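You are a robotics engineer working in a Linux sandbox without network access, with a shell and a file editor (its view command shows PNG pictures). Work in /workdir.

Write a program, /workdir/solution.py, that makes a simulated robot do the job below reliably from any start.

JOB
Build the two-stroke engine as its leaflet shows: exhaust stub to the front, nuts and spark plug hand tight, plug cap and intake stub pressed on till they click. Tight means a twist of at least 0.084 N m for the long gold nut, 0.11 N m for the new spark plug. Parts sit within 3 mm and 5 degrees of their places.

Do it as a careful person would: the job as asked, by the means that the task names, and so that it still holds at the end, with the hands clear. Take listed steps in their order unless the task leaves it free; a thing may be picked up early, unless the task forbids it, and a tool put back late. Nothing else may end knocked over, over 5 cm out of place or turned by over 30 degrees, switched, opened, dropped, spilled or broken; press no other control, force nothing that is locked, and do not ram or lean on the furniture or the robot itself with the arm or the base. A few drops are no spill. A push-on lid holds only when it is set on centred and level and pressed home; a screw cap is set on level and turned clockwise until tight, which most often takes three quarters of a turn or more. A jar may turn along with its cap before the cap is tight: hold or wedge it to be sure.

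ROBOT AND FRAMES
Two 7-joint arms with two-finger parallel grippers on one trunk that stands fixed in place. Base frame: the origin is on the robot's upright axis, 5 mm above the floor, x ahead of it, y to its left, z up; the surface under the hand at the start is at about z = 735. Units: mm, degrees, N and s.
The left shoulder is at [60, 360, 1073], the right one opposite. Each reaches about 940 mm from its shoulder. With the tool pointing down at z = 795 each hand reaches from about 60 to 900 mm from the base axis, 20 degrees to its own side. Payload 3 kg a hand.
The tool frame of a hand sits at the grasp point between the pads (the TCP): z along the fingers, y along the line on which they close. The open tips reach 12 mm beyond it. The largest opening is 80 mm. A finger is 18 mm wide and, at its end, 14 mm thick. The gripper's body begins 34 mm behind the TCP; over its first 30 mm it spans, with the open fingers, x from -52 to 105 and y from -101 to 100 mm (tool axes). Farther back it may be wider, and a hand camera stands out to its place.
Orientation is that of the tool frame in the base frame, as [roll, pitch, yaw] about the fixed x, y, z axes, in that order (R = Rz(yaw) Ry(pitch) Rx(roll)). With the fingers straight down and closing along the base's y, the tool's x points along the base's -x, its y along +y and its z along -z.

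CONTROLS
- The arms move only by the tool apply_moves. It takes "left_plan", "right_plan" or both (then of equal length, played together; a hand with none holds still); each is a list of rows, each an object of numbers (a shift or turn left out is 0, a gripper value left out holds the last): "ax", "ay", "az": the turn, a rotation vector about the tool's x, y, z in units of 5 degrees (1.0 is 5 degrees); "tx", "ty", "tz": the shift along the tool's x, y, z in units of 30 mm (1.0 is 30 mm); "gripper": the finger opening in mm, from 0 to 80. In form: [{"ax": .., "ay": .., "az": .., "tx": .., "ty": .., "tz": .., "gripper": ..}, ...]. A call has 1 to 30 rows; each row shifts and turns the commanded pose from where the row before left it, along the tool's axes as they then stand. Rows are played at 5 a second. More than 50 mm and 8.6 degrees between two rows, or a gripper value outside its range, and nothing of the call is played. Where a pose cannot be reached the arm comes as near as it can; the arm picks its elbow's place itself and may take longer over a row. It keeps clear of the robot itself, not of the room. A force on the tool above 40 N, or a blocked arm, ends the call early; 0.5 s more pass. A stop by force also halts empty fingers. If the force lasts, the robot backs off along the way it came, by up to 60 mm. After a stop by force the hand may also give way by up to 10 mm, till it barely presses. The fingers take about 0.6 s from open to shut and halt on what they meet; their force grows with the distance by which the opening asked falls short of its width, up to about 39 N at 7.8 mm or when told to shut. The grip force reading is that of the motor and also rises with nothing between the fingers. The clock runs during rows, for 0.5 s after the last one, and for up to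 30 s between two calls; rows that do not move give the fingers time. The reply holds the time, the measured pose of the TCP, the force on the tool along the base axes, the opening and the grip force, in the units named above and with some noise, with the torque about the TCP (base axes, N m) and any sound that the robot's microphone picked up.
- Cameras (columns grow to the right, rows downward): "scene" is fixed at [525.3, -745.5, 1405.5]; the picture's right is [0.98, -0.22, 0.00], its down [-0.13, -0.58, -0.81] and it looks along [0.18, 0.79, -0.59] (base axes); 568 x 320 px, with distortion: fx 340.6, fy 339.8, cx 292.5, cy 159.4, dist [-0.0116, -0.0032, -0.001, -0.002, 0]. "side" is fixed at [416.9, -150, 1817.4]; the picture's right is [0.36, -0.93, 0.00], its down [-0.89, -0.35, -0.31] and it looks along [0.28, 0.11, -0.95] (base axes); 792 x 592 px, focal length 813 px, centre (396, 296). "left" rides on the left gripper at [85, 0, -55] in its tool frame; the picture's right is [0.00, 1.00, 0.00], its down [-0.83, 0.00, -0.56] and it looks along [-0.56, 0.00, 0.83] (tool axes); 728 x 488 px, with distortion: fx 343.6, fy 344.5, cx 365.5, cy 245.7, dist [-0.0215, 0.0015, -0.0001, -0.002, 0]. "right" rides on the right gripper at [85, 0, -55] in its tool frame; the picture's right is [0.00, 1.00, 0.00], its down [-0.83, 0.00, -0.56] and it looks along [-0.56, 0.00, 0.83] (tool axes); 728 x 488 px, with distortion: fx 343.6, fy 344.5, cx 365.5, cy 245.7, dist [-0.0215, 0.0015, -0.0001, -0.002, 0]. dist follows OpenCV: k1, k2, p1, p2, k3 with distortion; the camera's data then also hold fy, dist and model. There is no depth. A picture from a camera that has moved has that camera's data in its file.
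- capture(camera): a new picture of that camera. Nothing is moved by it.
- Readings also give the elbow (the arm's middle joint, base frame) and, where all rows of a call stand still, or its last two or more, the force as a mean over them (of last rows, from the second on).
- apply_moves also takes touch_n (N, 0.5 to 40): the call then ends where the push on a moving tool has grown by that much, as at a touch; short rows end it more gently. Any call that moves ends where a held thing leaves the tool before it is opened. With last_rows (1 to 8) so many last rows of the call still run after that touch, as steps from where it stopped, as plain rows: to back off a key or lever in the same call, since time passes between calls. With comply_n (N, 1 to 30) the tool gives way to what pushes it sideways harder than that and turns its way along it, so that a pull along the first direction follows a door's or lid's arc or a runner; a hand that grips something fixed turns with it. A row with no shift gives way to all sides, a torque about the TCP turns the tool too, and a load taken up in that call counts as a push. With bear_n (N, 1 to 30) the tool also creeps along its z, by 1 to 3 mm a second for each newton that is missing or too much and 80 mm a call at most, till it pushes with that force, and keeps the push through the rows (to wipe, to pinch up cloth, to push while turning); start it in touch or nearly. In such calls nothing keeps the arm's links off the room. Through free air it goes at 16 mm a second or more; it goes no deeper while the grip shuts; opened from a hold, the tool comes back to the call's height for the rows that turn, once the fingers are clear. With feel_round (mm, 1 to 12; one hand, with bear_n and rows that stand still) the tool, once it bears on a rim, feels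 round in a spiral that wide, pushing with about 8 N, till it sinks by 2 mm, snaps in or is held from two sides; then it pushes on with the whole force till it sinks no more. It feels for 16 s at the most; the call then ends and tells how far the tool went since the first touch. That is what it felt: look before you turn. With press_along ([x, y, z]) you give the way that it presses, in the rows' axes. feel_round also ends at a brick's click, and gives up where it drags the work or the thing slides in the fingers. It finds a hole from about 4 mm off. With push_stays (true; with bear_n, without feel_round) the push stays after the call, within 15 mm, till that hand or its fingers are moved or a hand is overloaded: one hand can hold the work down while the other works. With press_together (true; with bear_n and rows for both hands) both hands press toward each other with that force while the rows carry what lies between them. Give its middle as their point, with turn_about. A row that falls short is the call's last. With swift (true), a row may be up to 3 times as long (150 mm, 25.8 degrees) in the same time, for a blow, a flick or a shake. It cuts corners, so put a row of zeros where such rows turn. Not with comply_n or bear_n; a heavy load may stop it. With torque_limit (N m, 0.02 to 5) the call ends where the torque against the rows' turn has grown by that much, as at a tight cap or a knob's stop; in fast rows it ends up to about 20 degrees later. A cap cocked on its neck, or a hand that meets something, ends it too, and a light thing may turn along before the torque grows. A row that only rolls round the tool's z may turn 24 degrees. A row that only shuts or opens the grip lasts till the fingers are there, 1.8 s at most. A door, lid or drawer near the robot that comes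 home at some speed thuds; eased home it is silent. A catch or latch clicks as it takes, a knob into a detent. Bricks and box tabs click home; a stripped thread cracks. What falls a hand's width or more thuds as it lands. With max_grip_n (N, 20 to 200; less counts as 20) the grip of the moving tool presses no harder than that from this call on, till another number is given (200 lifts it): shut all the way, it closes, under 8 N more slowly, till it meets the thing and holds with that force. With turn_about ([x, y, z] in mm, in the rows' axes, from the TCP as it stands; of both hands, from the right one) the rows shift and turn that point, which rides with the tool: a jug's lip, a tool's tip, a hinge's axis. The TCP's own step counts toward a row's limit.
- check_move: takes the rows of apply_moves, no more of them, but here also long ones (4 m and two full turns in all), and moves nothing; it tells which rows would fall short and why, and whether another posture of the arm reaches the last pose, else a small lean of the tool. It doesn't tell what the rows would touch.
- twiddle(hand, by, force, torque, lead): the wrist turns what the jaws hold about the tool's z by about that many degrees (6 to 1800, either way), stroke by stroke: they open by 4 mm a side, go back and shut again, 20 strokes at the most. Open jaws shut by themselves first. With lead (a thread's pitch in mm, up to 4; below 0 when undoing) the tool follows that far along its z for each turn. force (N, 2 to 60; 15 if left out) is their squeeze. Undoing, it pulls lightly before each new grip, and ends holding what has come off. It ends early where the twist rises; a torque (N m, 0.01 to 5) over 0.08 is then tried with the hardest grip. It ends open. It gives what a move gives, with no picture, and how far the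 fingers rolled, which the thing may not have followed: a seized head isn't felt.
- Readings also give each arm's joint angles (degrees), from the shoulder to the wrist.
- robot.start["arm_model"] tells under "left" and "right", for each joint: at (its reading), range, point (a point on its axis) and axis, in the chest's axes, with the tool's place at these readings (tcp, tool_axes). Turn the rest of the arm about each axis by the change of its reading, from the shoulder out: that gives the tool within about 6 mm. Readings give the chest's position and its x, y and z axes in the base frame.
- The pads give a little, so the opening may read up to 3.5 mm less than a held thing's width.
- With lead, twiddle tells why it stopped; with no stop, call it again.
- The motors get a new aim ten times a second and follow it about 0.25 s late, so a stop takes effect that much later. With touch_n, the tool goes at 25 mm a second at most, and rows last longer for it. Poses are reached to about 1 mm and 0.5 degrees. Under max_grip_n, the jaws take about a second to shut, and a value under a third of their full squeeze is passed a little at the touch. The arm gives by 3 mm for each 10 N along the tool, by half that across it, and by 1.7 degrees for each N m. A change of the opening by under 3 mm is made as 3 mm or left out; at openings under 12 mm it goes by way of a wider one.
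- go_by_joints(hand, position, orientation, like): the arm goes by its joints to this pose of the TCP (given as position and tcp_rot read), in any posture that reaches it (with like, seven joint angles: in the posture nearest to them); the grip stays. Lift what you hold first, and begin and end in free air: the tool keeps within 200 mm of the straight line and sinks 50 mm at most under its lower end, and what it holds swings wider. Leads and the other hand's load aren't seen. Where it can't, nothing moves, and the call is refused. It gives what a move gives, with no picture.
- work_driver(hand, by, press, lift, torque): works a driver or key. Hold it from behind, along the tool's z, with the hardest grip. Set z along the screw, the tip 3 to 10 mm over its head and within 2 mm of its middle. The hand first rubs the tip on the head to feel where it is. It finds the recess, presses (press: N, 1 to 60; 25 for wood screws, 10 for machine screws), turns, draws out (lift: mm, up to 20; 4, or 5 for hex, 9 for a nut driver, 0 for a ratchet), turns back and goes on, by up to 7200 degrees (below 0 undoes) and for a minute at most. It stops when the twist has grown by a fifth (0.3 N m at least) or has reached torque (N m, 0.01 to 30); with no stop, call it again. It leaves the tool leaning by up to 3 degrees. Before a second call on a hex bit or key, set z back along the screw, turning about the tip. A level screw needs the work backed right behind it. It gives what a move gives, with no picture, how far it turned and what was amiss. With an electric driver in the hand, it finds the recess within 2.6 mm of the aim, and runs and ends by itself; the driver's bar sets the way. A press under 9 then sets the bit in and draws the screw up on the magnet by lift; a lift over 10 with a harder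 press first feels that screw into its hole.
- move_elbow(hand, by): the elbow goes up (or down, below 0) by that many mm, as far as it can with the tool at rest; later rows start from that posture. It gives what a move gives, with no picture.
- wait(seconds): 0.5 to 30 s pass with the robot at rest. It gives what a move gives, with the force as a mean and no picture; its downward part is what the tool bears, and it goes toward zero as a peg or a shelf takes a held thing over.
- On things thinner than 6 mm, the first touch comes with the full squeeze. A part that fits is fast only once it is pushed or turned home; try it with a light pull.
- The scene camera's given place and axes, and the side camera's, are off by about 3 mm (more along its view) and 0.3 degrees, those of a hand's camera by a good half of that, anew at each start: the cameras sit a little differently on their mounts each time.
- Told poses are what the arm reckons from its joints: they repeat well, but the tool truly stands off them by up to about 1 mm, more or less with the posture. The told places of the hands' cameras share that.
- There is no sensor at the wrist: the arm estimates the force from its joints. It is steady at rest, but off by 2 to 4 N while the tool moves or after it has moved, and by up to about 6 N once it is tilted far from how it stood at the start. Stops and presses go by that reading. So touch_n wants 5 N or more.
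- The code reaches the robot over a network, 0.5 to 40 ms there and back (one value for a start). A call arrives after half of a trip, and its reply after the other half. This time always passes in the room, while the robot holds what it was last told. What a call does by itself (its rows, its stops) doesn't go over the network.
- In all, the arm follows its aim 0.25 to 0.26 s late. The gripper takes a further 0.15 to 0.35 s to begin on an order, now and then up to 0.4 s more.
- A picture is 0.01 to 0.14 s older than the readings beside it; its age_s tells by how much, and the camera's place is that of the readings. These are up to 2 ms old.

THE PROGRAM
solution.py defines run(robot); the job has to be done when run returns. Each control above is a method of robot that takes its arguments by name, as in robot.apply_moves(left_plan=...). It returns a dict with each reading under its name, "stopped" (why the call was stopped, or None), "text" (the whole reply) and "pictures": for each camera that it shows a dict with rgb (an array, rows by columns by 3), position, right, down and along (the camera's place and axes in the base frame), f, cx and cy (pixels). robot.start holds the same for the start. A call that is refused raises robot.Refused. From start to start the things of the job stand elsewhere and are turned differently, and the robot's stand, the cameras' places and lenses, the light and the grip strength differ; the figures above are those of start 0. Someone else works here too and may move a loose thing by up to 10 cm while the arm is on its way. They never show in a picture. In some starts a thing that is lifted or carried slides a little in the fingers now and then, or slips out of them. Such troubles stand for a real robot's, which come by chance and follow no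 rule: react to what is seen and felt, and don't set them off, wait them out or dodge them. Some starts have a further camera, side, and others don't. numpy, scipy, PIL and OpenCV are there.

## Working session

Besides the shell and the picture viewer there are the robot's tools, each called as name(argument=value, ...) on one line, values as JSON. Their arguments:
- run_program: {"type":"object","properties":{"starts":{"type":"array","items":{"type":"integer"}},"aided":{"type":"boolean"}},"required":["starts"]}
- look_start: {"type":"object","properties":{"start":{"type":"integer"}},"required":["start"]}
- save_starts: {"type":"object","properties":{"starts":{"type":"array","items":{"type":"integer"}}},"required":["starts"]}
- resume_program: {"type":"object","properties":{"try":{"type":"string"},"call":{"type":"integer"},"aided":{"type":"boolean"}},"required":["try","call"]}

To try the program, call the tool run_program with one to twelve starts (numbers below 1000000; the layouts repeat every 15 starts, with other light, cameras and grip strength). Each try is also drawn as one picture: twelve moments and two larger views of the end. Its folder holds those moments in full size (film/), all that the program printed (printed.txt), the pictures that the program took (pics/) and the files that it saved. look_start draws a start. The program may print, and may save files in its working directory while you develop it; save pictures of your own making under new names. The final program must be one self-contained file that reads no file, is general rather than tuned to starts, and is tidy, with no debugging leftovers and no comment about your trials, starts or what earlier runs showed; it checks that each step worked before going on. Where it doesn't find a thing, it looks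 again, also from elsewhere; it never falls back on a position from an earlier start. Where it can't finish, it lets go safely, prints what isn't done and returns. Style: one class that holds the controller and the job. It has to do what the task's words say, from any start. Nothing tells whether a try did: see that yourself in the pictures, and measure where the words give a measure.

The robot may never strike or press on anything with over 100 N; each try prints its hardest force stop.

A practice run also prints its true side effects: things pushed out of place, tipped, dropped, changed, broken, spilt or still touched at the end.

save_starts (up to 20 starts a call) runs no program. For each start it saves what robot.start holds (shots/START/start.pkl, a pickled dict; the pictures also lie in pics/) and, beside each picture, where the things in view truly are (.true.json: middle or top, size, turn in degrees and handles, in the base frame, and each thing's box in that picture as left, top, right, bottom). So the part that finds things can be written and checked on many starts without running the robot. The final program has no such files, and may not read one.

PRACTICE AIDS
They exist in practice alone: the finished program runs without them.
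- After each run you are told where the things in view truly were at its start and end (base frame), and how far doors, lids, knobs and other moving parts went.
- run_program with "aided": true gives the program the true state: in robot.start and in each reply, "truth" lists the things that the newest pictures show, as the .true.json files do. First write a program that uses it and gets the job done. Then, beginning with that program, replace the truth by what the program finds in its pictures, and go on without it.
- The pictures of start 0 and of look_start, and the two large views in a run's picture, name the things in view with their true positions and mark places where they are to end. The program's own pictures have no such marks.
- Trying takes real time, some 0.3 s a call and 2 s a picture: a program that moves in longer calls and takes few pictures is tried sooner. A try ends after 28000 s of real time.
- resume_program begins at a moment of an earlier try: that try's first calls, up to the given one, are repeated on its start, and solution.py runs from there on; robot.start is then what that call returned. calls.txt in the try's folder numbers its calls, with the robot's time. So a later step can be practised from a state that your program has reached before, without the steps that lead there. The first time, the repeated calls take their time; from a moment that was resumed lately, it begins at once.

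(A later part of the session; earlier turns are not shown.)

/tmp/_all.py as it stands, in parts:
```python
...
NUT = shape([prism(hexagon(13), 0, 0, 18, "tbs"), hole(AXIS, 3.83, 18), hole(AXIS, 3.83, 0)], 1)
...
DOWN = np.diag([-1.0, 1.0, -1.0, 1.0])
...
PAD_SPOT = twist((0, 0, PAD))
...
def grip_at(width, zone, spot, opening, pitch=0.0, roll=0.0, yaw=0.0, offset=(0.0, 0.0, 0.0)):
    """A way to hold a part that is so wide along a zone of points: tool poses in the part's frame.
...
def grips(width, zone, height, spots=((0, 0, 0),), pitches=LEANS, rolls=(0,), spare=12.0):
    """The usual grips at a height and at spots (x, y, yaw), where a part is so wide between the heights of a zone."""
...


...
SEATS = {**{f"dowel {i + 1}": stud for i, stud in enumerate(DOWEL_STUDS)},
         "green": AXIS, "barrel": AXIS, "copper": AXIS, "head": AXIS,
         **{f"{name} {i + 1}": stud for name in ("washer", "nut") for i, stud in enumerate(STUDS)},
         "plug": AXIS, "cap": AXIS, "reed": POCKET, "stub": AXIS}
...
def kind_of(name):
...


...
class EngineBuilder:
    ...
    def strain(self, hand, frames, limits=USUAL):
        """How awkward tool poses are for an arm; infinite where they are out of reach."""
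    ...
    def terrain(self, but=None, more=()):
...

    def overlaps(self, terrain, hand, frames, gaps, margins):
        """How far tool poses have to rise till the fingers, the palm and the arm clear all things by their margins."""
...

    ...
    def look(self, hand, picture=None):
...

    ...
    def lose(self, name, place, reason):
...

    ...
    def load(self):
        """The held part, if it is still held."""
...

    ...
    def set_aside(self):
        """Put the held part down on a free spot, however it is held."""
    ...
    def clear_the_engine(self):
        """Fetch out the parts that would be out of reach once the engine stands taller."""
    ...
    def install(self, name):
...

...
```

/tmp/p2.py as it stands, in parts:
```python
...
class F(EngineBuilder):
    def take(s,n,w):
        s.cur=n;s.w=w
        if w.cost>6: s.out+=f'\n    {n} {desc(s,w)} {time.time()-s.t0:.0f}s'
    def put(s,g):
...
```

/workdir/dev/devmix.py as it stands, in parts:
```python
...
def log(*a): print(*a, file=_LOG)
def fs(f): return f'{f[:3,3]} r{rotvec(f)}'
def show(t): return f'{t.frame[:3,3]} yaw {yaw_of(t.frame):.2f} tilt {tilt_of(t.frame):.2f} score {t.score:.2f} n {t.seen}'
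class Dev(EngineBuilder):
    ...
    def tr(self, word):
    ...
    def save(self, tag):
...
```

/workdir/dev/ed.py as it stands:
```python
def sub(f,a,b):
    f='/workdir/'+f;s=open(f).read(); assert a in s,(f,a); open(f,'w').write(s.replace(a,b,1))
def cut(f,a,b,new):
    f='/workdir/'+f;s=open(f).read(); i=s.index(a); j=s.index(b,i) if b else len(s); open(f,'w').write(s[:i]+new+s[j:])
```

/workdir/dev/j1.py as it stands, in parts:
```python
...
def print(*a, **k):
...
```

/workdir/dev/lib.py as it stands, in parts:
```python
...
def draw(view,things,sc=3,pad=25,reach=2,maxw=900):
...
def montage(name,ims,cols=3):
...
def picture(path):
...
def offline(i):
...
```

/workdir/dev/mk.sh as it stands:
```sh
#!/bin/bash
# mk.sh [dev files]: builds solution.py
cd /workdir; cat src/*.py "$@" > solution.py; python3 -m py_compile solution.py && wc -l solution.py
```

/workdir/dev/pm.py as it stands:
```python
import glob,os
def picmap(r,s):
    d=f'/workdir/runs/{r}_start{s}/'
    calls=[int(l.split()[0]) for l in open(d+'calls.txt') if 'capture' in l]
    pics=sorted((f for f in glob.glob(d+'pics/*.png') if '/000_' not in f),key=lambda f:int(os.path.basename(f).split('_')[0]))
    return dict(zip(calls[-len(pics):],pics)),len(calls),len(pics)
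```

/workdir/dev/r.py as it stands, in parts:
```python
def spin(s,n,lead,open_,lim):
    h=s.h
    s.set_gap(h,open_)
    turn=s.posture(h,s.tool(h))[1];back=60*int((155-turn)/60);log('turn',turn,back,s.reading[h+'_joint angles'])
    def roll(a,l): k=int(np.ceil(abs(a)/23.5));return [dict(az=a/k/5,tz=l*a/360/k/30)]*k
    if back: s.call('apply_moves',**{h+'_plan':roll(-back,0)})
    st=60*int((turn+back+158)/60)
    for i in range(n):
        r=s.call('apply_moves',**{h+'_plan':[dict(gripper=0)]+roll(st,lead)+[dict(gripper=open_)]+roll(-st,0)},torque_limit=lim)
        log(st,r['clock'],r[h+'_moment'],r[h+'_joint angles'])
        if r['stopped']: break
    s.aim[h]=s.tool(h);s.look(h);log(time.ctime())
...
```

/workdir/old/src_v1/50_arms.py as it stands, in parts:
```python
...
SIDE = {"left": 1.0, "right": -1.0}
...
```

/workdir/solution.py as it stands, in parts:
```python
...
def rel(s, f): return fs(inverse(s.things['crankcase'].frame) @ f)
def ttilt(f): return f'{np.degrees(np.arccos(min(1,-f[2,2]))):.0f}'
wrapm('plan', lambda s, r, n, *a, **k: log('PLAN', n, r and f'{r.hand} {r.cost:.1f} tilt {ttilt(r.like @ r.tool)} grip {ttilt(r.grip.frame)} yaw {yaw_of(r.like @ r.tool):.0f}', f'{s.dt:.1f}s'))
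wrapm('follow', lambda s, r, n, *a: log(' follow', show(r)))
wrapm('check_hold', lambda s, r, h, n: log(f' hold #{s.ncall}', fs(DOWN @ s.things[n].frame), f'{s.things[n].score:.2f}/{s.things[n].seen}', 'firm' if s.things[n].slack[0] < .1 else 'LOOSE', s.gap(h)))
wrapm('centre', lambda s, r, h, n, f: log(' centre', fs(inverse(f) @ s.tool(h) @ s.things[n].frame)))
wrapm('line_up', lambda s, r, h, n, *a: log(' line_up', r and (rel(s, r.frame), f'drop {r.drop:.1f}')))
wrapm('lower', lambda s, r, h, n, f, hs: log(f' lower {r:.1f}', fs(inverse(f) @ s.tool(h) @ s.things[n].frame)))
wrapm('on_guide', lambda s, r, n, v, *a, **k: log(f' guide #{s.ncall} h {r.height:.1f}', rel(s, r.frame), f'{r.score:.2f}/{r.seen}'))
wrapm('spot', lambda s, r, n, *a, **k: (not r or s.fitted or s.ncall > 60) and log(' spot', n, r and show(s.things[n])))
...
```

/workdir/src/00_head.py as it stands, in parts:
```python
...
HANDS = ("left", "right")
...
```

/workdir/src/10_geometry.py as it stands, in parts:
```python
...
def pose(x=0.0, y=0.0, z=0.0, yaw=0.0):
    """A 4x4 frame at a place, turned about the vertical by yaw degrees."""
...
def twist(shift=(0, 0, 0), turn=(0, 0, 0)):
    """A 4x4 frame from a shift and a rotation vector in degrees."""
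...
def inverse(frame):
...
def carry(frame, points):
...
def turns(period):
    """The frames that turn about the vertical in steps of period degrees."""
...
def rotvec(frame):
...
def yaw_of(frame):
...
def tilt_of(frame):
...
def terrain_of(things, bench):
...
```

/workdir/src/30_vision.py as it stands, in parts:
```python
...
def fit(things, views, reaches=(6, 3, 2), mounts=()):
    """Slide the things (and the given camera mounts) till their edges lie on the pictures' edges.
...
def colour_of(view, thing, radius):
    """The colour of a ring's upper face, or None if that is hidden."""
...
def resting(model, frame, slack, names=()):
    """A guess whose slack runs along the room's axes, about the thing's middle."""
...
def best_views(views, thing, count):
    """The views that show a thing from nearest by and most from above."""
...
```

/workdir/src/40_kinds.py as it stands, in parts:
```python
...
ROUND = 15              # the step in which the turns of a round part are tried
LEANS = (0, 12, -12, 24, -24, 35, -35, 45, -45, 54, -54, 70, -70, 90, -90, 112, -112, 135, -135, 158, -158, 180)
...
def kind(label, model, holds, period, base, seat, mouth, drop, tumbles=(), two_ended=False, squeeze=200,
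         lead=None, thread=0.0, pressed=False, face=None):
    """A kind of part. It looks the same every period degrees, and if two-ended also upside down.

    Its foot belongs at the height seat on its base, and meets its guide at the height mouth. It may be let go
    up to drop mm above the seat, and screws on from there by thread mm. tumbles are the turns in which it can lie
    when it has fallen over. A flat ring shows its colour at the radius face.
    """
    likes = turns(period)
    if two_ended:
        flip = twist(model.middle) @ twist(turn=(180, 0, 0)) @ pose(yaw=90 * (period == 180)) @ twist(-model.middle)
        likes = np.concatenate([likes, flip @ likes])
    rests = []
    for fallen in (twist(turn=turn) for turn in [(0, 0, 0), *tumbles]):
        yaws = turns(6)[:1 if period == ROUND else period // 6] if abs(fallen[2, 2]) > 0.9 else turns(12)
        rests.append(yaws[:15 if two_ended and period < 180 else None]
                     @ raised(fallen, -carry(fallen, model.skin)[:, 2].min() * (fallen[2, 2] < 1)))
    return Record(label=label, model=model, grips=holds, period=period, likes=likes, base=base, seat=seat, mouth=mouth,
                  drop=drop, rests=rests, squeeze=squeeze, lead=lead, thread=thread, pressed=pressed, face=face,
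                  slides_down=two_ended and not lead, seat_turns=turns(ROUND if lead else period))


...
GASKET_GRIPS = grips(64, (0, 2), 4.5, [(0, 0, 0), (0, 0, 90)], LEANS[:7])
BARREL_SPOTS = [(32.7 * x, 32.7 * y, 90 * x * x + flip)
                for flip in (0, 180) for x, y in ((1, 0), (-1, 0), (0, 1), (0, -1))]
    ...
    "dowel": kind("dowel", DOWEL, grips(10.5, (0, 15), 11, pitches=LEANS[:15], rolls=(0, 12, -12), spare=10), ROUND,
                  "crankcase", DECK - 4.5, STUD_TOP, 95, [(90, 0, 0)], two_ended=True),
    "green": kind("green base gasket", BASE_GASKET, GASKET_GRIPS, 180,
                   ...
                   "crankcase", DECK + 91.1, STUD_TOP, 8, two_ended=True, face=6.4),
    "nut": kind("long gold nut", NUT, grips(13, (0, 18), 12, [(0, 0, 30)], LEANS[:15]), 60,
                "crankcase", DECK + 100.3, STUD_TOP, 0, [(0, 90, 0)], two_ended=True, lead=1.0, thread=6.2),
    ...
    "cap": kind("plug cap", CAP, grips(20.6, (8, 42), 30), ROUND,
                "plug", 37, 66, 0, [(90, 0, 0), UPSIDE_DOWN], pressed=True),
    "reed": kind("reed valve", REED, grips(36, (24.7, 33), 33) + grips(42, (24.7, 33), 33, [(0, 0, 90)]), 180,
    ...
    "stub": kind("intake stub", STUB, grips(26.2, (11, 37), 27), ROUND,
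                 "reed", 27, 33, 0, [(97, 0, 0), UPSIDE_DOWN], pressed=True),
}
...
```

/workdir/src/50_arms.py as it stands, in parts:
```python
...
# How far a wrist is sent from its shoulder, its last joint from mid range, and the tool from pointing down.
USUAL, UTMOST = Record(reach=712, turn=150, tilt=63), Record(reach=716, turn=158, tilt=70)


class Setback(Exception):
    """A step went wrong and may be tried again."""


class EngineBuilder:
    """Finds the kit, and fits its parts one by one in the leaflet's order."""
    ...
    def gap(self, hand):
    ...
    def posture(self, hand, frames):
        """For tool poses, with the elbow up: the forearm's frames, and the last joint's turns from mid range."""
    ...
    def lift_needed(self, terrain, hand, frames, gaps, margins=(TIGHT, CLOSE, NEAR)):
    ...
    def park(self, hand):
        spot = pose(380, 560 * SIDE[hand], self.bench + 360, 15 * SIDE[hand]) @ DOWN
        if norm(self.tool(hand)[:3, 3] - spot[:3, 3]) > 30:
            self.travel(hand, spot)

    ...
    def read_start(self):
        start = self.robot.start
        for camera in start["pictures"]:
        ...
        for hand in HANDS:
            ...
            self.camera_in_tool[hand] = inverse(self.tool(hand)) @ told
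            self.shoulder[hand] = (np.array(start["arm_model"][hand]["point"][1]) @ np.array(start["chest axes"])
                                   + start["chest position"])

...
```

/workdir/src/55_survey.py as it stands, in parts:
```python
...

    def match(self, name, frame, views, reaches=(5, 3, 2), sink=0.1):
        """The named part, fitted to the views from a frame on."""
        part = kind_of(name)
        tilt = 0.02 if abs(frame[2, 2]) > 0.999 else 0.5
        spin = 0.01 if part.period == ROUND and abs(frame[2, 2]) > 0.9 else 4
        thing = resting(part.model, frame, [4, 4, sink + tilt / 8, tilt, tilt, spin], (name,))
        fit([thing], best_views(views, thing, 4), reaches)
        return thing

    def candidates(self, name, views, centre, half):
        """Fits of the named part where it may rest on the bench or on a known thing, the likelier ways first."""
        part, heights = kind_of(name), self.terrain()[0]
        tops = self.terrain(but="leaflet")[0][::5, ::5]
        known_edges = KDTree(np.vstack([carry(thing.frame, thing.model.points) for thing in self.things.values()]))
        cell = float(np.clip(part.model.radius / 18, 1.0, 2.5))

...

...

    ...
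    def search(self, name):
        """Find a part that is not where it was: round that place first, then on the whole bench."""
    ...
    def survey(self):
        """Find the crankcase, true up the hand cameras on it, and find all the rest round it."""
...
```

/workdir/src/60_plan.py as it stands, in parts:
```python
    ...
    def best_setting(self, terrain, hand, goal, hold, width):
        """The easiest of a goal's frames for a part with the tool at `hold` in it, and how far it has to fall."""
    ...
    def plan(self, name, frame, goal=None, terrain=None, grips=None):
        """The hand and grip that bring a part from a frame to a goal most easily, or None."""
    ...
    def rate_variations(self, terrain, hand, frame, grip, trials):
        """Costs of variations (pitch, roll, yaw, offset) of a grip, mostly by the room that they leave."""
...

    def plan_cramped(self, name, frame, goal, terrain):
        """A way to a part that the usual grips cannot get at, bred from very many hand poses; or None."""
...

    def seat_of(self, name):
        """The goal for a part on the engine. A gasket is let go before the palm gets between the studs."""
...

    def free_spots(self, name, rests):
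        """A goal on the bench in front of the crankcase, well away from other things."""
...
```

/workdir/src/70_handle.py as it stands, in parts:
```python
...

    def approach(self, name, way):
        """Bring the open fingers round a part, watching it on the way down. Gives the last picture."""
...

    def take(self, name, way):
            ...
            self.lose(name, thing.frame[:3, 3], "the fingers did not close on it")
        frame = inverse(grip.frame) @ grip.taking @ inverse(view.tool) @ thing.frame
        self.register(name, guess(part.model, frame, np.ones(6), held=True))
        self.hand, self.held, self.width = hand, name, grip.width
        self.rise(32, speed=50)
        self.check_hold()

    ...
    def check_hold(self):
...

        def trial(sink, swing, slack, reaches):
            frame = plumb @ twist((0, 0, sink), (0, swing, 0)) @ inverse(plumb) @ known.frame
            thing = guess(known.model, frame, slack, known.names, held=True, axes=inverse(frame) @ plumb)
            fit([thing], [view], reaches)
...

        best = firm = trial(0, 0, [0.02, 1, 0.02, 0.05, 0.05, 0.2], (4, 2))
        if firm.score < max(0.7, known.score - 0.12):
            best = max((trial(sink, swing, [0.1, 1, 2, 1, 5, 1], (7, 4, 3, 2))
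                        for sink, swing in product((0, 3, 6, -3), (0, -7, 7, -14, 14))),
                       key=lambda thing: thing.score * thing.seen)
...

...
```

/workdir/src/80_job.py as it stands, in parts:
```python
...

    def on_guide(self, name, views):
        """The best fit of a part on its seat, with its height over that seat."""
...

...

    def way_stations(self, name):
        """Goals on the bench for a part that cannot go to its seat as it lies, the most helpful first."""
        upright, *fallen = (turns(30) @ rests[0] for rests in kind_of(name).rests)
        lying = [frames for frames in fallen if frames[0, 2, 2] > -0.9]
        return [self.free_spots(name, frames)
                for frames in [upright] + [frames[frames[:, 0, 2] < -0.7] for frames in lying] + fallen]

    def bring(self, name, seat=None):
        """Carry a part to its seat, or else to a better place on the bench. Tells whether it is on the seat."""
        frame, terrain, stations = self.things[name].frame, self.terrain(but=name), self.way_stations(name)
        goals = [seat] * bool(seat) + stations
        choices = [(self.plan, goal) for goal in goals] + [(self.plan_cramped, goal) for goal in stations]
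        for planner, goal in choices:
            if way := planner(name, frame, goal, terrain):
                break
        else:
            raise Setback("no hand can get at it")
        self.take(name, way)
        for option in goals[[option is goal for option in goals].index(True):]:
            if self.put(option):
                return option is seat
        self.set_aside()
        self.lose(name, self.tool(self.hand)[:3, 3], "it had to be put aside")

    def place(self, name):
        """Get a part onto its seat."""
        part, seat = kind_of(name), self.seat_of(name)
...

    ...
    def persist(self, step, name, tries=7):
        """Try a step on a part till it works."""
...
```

```bash
cd /workdir && cat > /tmp/q5.py <<'E'
exec(open('/workdir/dev/lib.py').read())
s=offline(14);d=pickle.load(open(sorted(glob.glob('runs/016_start14/ck*.pkl'))[0],'rb'));s.things,s.bench=d['things'],d['bench'];print(d['missing'])
pickle.dump((s.things,d['mounts'],s.bench),open('dev/world14.pkl','wb'))
E=inverse(s.things['crankcase'].frame)
for n in('dowel 2','board'): print((E@s.things[n].frame)[:3])
n='dowel 2';f=s.things[n].frame;T=s.terrain(n);K=kind_of(n)
for g in K.grips[21::3]:
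  for h in HANDS:
    tools=f@K.likes@g.taking;k=np.isfinite(s.strain(h,tools))
    if k.any():
        o=s.overlaps(T,h,tools[k],[g.width,g.opening],(1,2,6));j=o.max(0).argmin();print(h,round(180-tilt_of(g.frame)),o[:,j],round(180-tilt_of(tools[k][j])),end=' | ')
print()
E
python3 /tmp/q5.py; python3 - <<'E'
import sys;sys.path.insert(0,'/workdir/dev')
from pm import *
print(list(picmap('016',14)[0].items())[7:20])
E
```

```text
{}
[[ -0.97   0.02  -0.23 124.58]
 [ -0.23  -0.07   0.97 -77.32]
 [  0.     1.     0.07   3.3 ]]
[[  0.98   0.19  -0.   284.99]
 [ -0.19   0.98  -0.    28.16]
 [  0.     0.     1.     0.64]]
left 45 [  8.51  47.1  -11.53] 49 | right 45 [  8.51  47.1  -18.11] 49 | left 45 [ 14.18  21.84 -31.83] 51 | right 45 [ 14.18  21.84 -12.74] 51 | left 54 [ 13.95  43.21 -36.79] 42 | right 54 [  8.32  29.64 -49.99] 40 | left 54 [  8.32  15.98 -51.89] 40 | right 54 [  8.32  15.98 -49.99] 40 | left 70 [ 13.04  14.27 -45.63] 28 | right 70 [ 12.98  32.83 -34.3 ] 28 | left 70 [  8.81   5.26 -61.  ] 24 | right 70 [ 12.98  32.83 -71.9 ] 28 | left 90 [ 15.17  13.3  -39.02] 4 | right 90 [ 15.17  13.3  -39.02] 4 | left 90 [ 11.48  13.8  -70.11] 4 | right 90 [ 11.48  13.8  -73.32] 4 | 
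[(18, '/workdir/runs/016_start14/pics/023_right.png'), (20, '/workdir/runs/016_start14/pics/025_right.png'), (22, '/workdir/runs/016_start14/pics/028_right.png'), (24, '/workdir/runs/016_start14/pics/030_right.png'), (26, '/workdir/runs/016_start14/pics/033_right.png'), (28, '/workdir/runs/016_start14/pics/035_right.png'), (30, '/workdir/runs/016_start14/pics/038_right.png'), (32, '/workdir/runs/016_start14/pics/041_right.png'), (34, '/workdir/runs/016_start14/pics/043_right.png'), (36, '/workdir/runs/016_start14/pics/046_right.png'), (38, '/workdir/runs/016_start14/pics/048_right.png'), (42, '/workdir/runs/016_start14/pics/054_left.png'), (44, '/workdir/runs/016_start14/pics/056_left.png')]
```

```bash
cd /workdir && python3 - <<'E'
import sys;sys.path.insert(0,'/workdir/dev')
from ed import *
cut('src/60_plan.py','    def plan_cramped','    def seat_of','''    def cramped_ways(self, name, frame, terrain):
        """Ways to a part that the usual grips hardly get at, bred from very many hand poses."""
        part, ways = kind_of(name), []
        chance = np.random.default_rng(len(self.shunned))
        limits = np.array([180 if len(part.rests) > 1 else 45, 20, 90 if part.period < 180 else 20,
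                           5, 30 if part.model.radius < 15 else 2, 5])
        likes = frame @ part.likes[np.abs(part.likes[:, 0, 0]) > 0.99]
        likes = likes[likes[:, 2, 2] > likes[:, 2, 2].max() - 1]
        for hand, like, grip in product(HANDS, likes, [grip for grip in part.grips if not grip.cost]):
            trials = chance.uniform(-limits, limits, (250000, 6))
            for scatter in (1.0, 0.6, 0.3, 0.0):
                rated = self.rate_variations(terrain, hand, like, grip, trials)
                best = trials[np.argsort(rated)[:40]]
                trials = best + chance.normal(0, scatter, (100, 40, 6)) * [5, 4, 6, 2, 6, 2]
                trials = np.clip(np.vstack([best, *trials]), -limits, limits)
            (pitch, roll, yaw), offset = best[0, :3], best[0, 3:]
            opening = min(80, grip.opening + 2 * abs(offset[1]))
            grip = grip_at(grip.width, grip.zone, grip.spot, opening, pitch, roll, yaw, offset)
            ways.append(Record(cost=rated.min() + 6, hand=hand, grip=grip, like=like, cramped=True, low=False,
                               tool=grip.taking))
        return [way for way in ways if way.cost < 40]

    def next_way(self, name, seat, terrain):
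        """The easiest way for a part to its seat, or else to a place on the bench that helps; or None."""
        frame, best, cramped = self.things[name].frame, Record(cost=np.inf), None
        for detour, goal in enumerate([seat] + self.way_stations(name)):
            if not goal or best.cost < DETOUR * detour + 3:
                continue
            ways = [way for way in [self.plan(name, frame, goal, terrain)] if way]
            if detour and min([best.cost - DETOUR * detour] + [way.cost for way in ways]) > 10:
                cramped = self.cramped_ways(name, frame, terrain) if cramped is None else cramped
                ways += [Record(**vars(way)) for way in cramped
                         if np.isfinite(self.best_setting(terrain, way.hand, goal, way.grip.frame, way.grip.width).cost)]
            for way in ways:
                way.cost, way.detour = way.cost + DETOUR * detour, detour
            best = min([best] + ways, key=lambda way: way.cost)
        return best if np.isfinite(best.cost) else None

    def in_the_way(self, name):
        """The loose parts that keep the hands from a part."""
        loose = [other for other in SEATS if other in self.things and other not in self.fitted and other != name]
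        fixed = [thing for other, thing in self.things.items() if other not in loose and other != name]
        way = self.next_way(name, None, terrain_of(fixed, self.bench))
        return [other for other in loose if way and self.lift_needed(
            terrain_of([self.things[other]], 0), way.hand, way.like @ way.tool, [way.grip.opening]) > 0]

''')
sub('src/60_plan.py','    def free_spots','''    def way_stations(self, name):
        """Goals on the bench, the most helpful first: upright, lying with the top toward the robot, and anyhow."""
        upright, *fallen = (turns(30) @ rests[0] for rests in kind_of(name).rests)
        lying = [frames for frames in fallen if frames[0, 2, 2] > -0.9]
        return [self.free_spots(name, frames)
                for frames in [upright] + [frames[frames[:, 0, 2] < -0.7] for frames in lying] + fallen]

    def free_spots''')
sub('src/50_arms.py','''tilt=70)
''','''tilt=70)
DETOUR = 7              # the cost of setting a part down on the way, against those of awkward poses
''')
cut('src/80_job.py','    def way_stations','    def place','''    def bring(self, name, seat=None):
        """Carry a part to its seat, or else to a better place on the bench. Tells whether it is on the seat."""
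        way = self.next_way(name, seat, self.terrain(but=name))
        if seat and (not way or way.cost > 24):
            for other in self.in_the_way(name):
                self.persist(self.fetch, other, tries=3)
                way = self.next_way(name, seat, self.terrain(but=name))
                if way and way.cost < 24:
                    break
        if not way:
            raise Setback("no hand can get at it")
        self.take(name, way)
        for goal in ([seat] + self.way_stations(name))[way.detour:]:
            if self.put(goal):
                return goal is seat
        self.set_aside()
        self.lose(name, self.tool(self.hand)[:3, 3], "it had to be put aside")

''')
E
sed -i 's/if w.cost>6/if w.cost>8/' /tmp/p2.py
export OMP_NUM_THREADS=1; python3 /tmp/p2.py 0 1 2 3 4 5 6 7 > /tmp/a 2>&1 & python3 /tmp/p2.py 8 9 10 11 12 13 14 >/tmp/b 2>&1; wait; cat /tmp/a /tmp/b
```

```text
0:
    reed L c17 tilt23 m10 turn100 span716 open58 mis23 bite0.9 19s reed->bench tilt 0
    dowel 2 R c16 tilt11 m10 turn-52 span712 open32 mis13 bite0.7 26s dowel 2->bench tilt 0 | 31s
1:
    cap R c8 tilt12 m13 turn-51 span681 open33 mis0 bite1.5 7s cap->bench tilt 0
    dowel 2 R c16 tilt39 m13 turn124 span716 open21 mis1 bite0.8 11s dowel 2->bench tilt 0 | 16s
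2:
    dowel 1 L c17 tilt20 m9 turn-84 span712 open49 mis41 bite0.7 6s dowel 1->bench tilt 0 | 11s
3:
    reed R c13 tilt31 m10 turn-87 span649 open56 mis20 bite1.0 23s reed->bench tilt 0
    dowel 1 R c18 tilt28 m9 turn93 span716 open25 mis36 bite0.6 28s dowel 1->bench tilt 0
    copper L c11 tilt35 m13 turn-138 span698 open76 mis0 bite1.0 30s | 34s
4: | 5s
5:
    dowel 1 L c17 tilt6 m6 turn58 span716 open30 mis4 bite0.9 6s dowel 1->bench tilt 0
    reed R c9 tilt0 m13 turn-52 span571 open54 mis0 bite0.7 10s reed->bench tilt 0 | 11s
6: | 6s
7:
    reed L c12 tilt24 m13 turn64 span698 open48 mis0 bite0.8 5s reed->bench tilt 0 | 6s
8:
    dowel 1 L c10 tilt12 m13 turn50 span701 open20 mis12 bite0.5 1s | 6s
9:
    reed R c9 tilt0 m13 turn-6 span500 open48 mis0 bite0.7 5s reed->bench tilt 0 | 6s
10:
    reed R c15 tilt52 m10 turn79 span699 open52 mis5 bite0.9 9s reed->bench tilt 0
    dowel 1 L c15 tilt49 m9 turn110 span703 open28 mis82 bite0.9 16s dowel 1->bench tilt 0
    dowel 2 L c33 tilt19 m0 turn-144 span713 open48 mis28 bite0.6 24s dowel 2->bench tilt 0 | 29s
11:
    dowel 1 R c21 tilt26 m9 turn3 span702 open80 mis77 bite0.5 6s dowel 1->bench tilt 0
    dowel 2 R c18 tilt13 m9 turn-88 span713 open22 mis41 bite0.5 12s dowel 2->bench tilt 0 | 17s
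12:
    reed L c12 tilt24 m13 turn67 span696 open48 mis0 bite0.8 1s reed->bench tilt 0 | 6s
13: | 6s
14:
    [dowel 2 no hand can get at it]
    reed R c8 tilt35 m3 turn70 span542 open48 mis0 bite0.8 22s | 23s
```

```bash
cd /workdir && cat > /tmp/q5.py <<'E'
exec(open('/workdir/dev/lib.py').read())
sys.path.insert(0,'dev');from pm import *
s=offline(14);s.things,s.mounts,s.bench=pickle.load(open('dev/world14.pkl','rb'))
n='dowel 2';f=s.things[n].frame;T=s.terrain(n);K=kind_of(n)
print([(w.cost,180-tilt_of(w.grip.frame)) for w in s.cramped_ways(n,f,T)])
P=picmap('016',14)[0];V=[s.look(P[k].split('_')[-1][:-4],picture(P[k])) for k in (20,22,32,34,36,38)]
montage('c',[draw(v,[s.things[n]],6,22) for v in V[2:]],4)
print(K.rests[1][0])
E
python3 /tmp/q5.py
```

```text
[(np.float64(15.419938139138573), np.float64(90.87530647047134)), (np.float64(12.75614359460858), np.float64(91.61048240086606)), (np.float64(12.630202744036147), np.float64(91.12551398462152)), (np.float64(12.556889055400397), np.float64(91.78325409124884))]
[[ 1.    0.    0.    0.  ]
 [ 0.    0.   -1.    0.  ]
 [ 0.    1.    0.    5.25]
 [ 0.    0.    0.    1.  ]]
```

View /workdir/view/c.png

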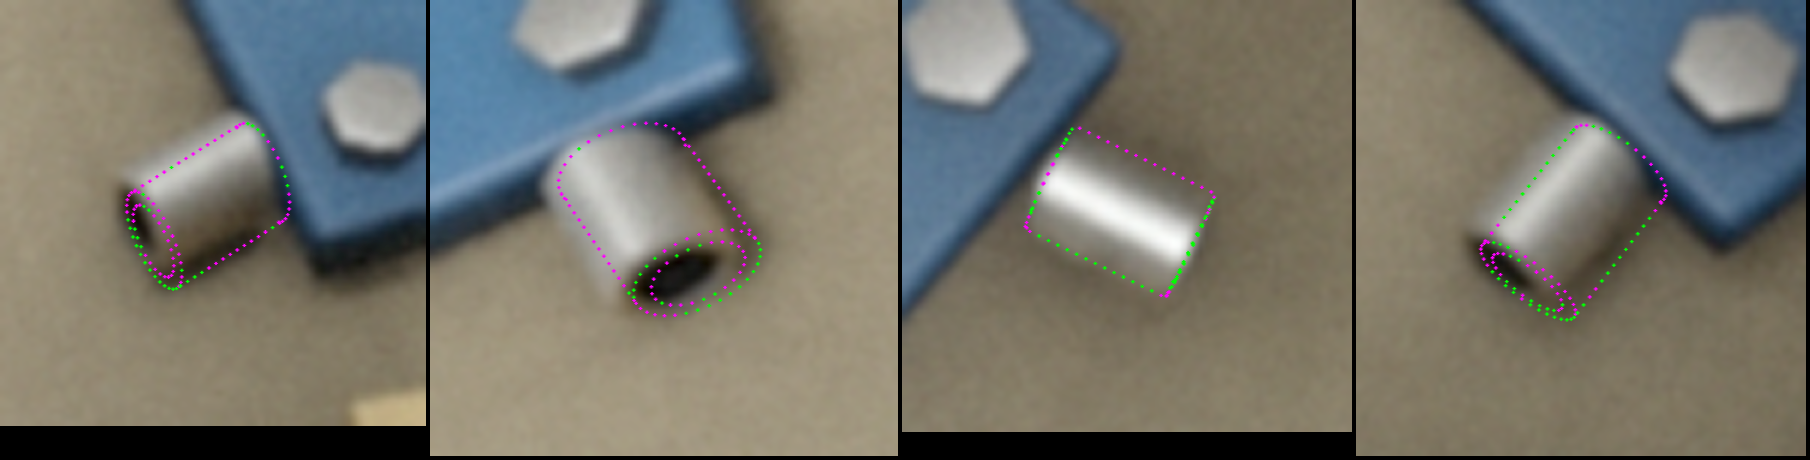

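```bash
cd /workdir && python3 - <<'E'
import sys;sys.path.insert(0,'/workdir/dev')
from ed import *
K='src/40_kinds.py'
sub(K,'95, [(90, 0, 0)]','95, [(0, 90, 0)]');sub(K,'[(90, 0, 0), UPS','[(0, 90, 0), UPS');sub(K,'[(97, 0, 0), UPS','[(0, 97, 0), UPS')
sub(K,'slides_down=two_ended and not lead, seat_turns=turns(ROUND if lead else period))','''slides_down=two_ended and not lead, seat_turns=turns(ROUND if lead else period),
                  half_turns=likes[np.abs(likes[:, 0, 0]) > 0.99])''')
sub(K,'''    "nut": kind("long gold nut", NUT, grips(13, (0, 18), 12, [(0, 0, 30)], LEANS[:15]), 60,''','''    "nut": kind("long gold nut", NUT, NUT_GRIPS, 60,''')
sub(K,'BARREL_SPOTS =','NUT_GRIPS = grips(13, (0, 18), 12, [(0, 0, 30)], LEANS[:11]) + grips(14.5, (0, 18), 12, pitches=LEANS[7:15])\nBARREL_SPOTS =')
P='src/60_plan.py'
sub(P,'frame @ part.likes[np.abs(part.likes[:, 0, 0]) > 0.99]','frame @ part.half_turns')
sub(P,'''        upright, *fallen = (turns(30) @ rests[0] for rests in kind_of(name).rests)
        lying = [frames for frames in fallen if frames[0, 2, 2] > -0.9]
        return [self.free_spots(name, frames)
                for frames in [upright] + [frames[frames[:, 0, 2] < -0.7] for frames in lying] + fallen]''','''        part = kind_of(name)
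        fallen = np.array([turn @ rests[0] @ half for rests in part.rests[1:] for turn in turns(45)
                           for half in part.half_turns]).reshape(-1, 4, 4)
        choices = turns(30), fallen[fallen[:, 0, 2] < -0.6], fallen[fallen[:, 2, 2] > -0.9], fallen
        return [self.free_spots(name, frames) for frames in choices if len(frames)]''')
cut('src/55_survey.py','    def match','    def candidates','''    def match(self, name, frame, views, reaches=(5, 3, 2), sink=0.1):
        """The named part, fitted to the views from a frame on. A fallen part may also turn out to lean."""
        part, upright = kind_of(name), abs(frame[2, 2]) > 0.99
        spin = 0.01 if part.period == ROUND and upright else 4
        thing = resting(part.model, frame, [4, 4, sink if upright else 0.02, 0.02, 0.02, spin], (name,))
        views = best_views(views, thing, 4)
        fit([thing], views, reaches)
        if upright or not 0.25 < thing.score < 0.7:
            return thing
        leaning = resting(part.model, thing.frame, [4, 4, 2, 6, 6, 4], (name,))
        fit([leaning], views, reaches)
        return leaning if leaning.score > thing.score + 0.15 else thing

''')
H='src/70_handle.py'
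sub(H,'''        frame = inverse(grip.frame) @ grip.taking @ inverse(view.tool) @ thing.frame
''','''        off = inverse(view.tool @ PAD_SPOT) @ thing.frame @ grip.taking @ PAD_SPOT
        frame = PAD_SPOT @ twist(off[:3, 3] * [1, 0, 1], rotvec(off) * [0, 1, 0]) @ inverse(grip.frame @ PAD_SPOT)
''')
sub(H,'''        def trial(sink, swing, slack, reaches):
            frame = plumb @ twist((0, 0, sink), (0, swing, 0)) @ inverse(plumb) @ known.frame
''','''        def trial(sink, swing, spin, slack, reaches):
            frame = plumb @ twist((0, 0, sink), (0, swing, 0)) @ inverse(plumb) @ known.frame @ pose(yaw=spin)
''')
sub(H,'''        best = firm = trial(0, 0, [0.02, 1, 0.02, 0.05, 0.05, 0.2], (4, 2))
''','''        spins = (0, 30) if kind_of(self.held).period == 60 else (0,)
        best = firm = trial(0, 0, 0, [0.02, 1, 0.02, 0.05, 0.05, 0.2], (5, 3, 2))
''')
sub(H,'''            best = max((trial(sink, swing, [0.1, 1, 2, 1, 5, 1], (7, 4, 3, 2))
                        for sink, swing in product((0, 3, 6, -3), (0, -7, 7, -14, 14))),''','''            best = max((trial(*change, [0.1, 1, 2, 1, 5, 1], (7, 4, 3, 2))
                        for change in product((0, 3, 6, -3), (0, -7, 7, -14, 14), spins)),''')
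sub('src/50_arms.py','spot = pose(380, 560 * SIDE[hand], self.bench + 360,','spot = pose(400, 520 * SIDE[hand], self.bench + 440,')
E
cat > dev/j1.py <<'E'

def wrapm(name, after):
    old = getattr(EngineBuilder, name)
    def new(s, *a, **k):
        t0 = time.process_time(); r = old(s, *a, **k); s.dt = time.process_time() - t0
        after(s, r, *a, **k); return r
    setattr(Dev, name, new)
def rel(s, f): return fs(inverse(s.things['crankcase'].frame) @ f)
def ttilt(f): return f'{np.degrees(np.arccos(min(1,-f[2,2]))):.0f}'
def real_wrist(s, h):
    m = s.armm[h]; T = np.eye(4)
    for j in range(5):
        p = np.array(m['point'][j]); T = T @ twist(p) @ twist(turn=np.array(m['axis'][j]) * (s.reading[h + '_joint angles'][j] - m['at'][j])) @ twist(-p)
    fa = s.posture(h, s.tool(h))[0]
    return f"wrist err {carry(T, m['point'][5]) + [0, 0, 1073.1] - fa[:3, 3]} hinge err {np.degrees(np.arccos(min(1, abs(T[:3, :3] @ m['axis'][5] @ fa[:3, 2])))):.0f}"
def dway(s, r, n):
    f = r.like @ r.tool; fa, t = s.posture(r.hand, f)
    return f'{r.hand} c{r.cost:.0f} det{r.detour} tilt {ttilt(f)} grip {ttilt(r.grip.frame)} yaw {yaw_of(f):.0f} turn {t:.0f} span {norm(fa[:3,3]-s.shoulder[r.hand]):.0f} open {r.grip.opening:.0f}' + ' CRAMPED' * bool(r.cramped)
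wrapm('next_way', lambda s, r, n, *a, **k: log('PLAN', n, r and dway(s, r, n), f'{s.dt:.0f}s'))
wrapm('approach', lambda s, r, n, w: log(' at', show(s.things[n]), real_wrist(s, w.hand) if w.cost > 8 else ''))
wrapm('check_hold', lambda s, r: log(f' hold #{s.ncall}', fs(DOWN @ s.load().frame), f'{s.load().score:.2f}/{s.load().seen}', 'firm' if s.load().slack[0] < .05 else 'LOOSE', s.gap(s.hand)))
wrapm('line_up', lambda s, r, *a: log(' line_up', r and (rel(s, r.frame), f'drop {r.drop:.1f}')))
wrapm('lower', lambda s, r, f, hs: log(f' lower {r:.1f}', fs(inverse(f) @ s.tool(s.hand) @ s.load().frame)))
wrapm('on_guide', lambda s, r, n, v, *a, **k: log(f' guide #{s.ncall} h {r.height:.1f}', rel(s, r.frame), *([colour_of(v[0], r, kind_of(n).face), s.colours.get(n)] if kind_of(n).face else []), f'{r.score:.2f}/{r.seen}'))
wrapm('spot', lambda s, r, n, *a, **k: (not r or s.ncall > 60) and log(f' spot #{s.ncall}', n, r and show(s.things[n])))
wrapm('survey', lambda s, r: s.save('survey'))
_print = print
def print(*a, **k):
    _print(*a, **k)
    if 'file' not in k: log('PRINT', *a)
def _install(s, n):
    s.save(n); log(time.ctime())
    return EngineBuilder.install(s, n)
Dev.install = _install
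def _lose(s, n, *a):
    log(f' LOSE #{s.ncall}', n, a[0], s.tr(kind_of(n).label.split()[-1])); EngineBuilder.lose(s, n, *a)
Dev.lose = _lose
def _search(s, n):
    s.nsearch = getattr(s, 'nsearch', 0)
    if s.nsearch >= 2: raise RuntimeError('search failed twice')
    s.save('search')
    try: EngineBuilder.search(s, n)
    except Setback: s.nsearch += 1; raise
    finally: log(' TRUE', s.tr(kind_of(n).label.split()[-1]))
Dev.search = _search
def run(robot):
    s = Dev(robot)
    try:
        if RESUME:
            s.load(RESUME)
            for n in list(SEATS)[len(s.fitted):UPTO]: s.install(n)
        else:
            s.armm = robot.start['arm_model']; s.read_start(); s.survey(); s.clear_the_engine()
            for n in ONLY or list(SEATS)[:UPTO]: s.install(n)
    except Exception as e: log(traceback.format_exc()); print('FAILED', repr(e))
    for h in HANDS: s.park(h)
    print('fitted', len(s.fitted))
E
echo 'RESUME=None;UPTO=None;ONLY=["dowel 1","dowel 2","reed","stub"]' > dev/opt.py
python3 /tmp/p2.py 14 && dev/mk.sh dev/devmix.py dev/opt.py dev/j1.py
```

```text
14:
    reed L c9 tilt0 m13 turn64 span422 open54 mis0 bite0.7 18s reed->bench tilt 0
    dowel 2 L c26 tilt3 m6 turn110 span496 open76 mis90 bite0.8 27s dowel 2->bench tilt 90
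    dowel 2 R c15 tilt45 m13 turn-5 span571 open20 mis0 bite0.5 27s | 31s
1629 solution.py
```

```bash
cd /workdir && python3 - <<'E'
import sys;sys.path.insert(0,'/workdir/dev')
from ed import *
cut('src/80_job.py','        if seat and (not way','        if not way:\n','''        for other in self.in_the_way(name) if seat and not easy(way) else ():
            if not easy(way):
                self.persist(self.fetch, other, tries=3)
                way = self.next_way(name, seat, self.terrain(but=name))
''')
sub('src/50_arms.py','''

class Setback''','''

def easy(way):
    return way and way.cost - DETOUR * way.detour < 18


class Setback''')
E
dev/mk.sh dev/devmix.py dev/opt.py dev/j1.py
```

```text
1631 solution.py
```

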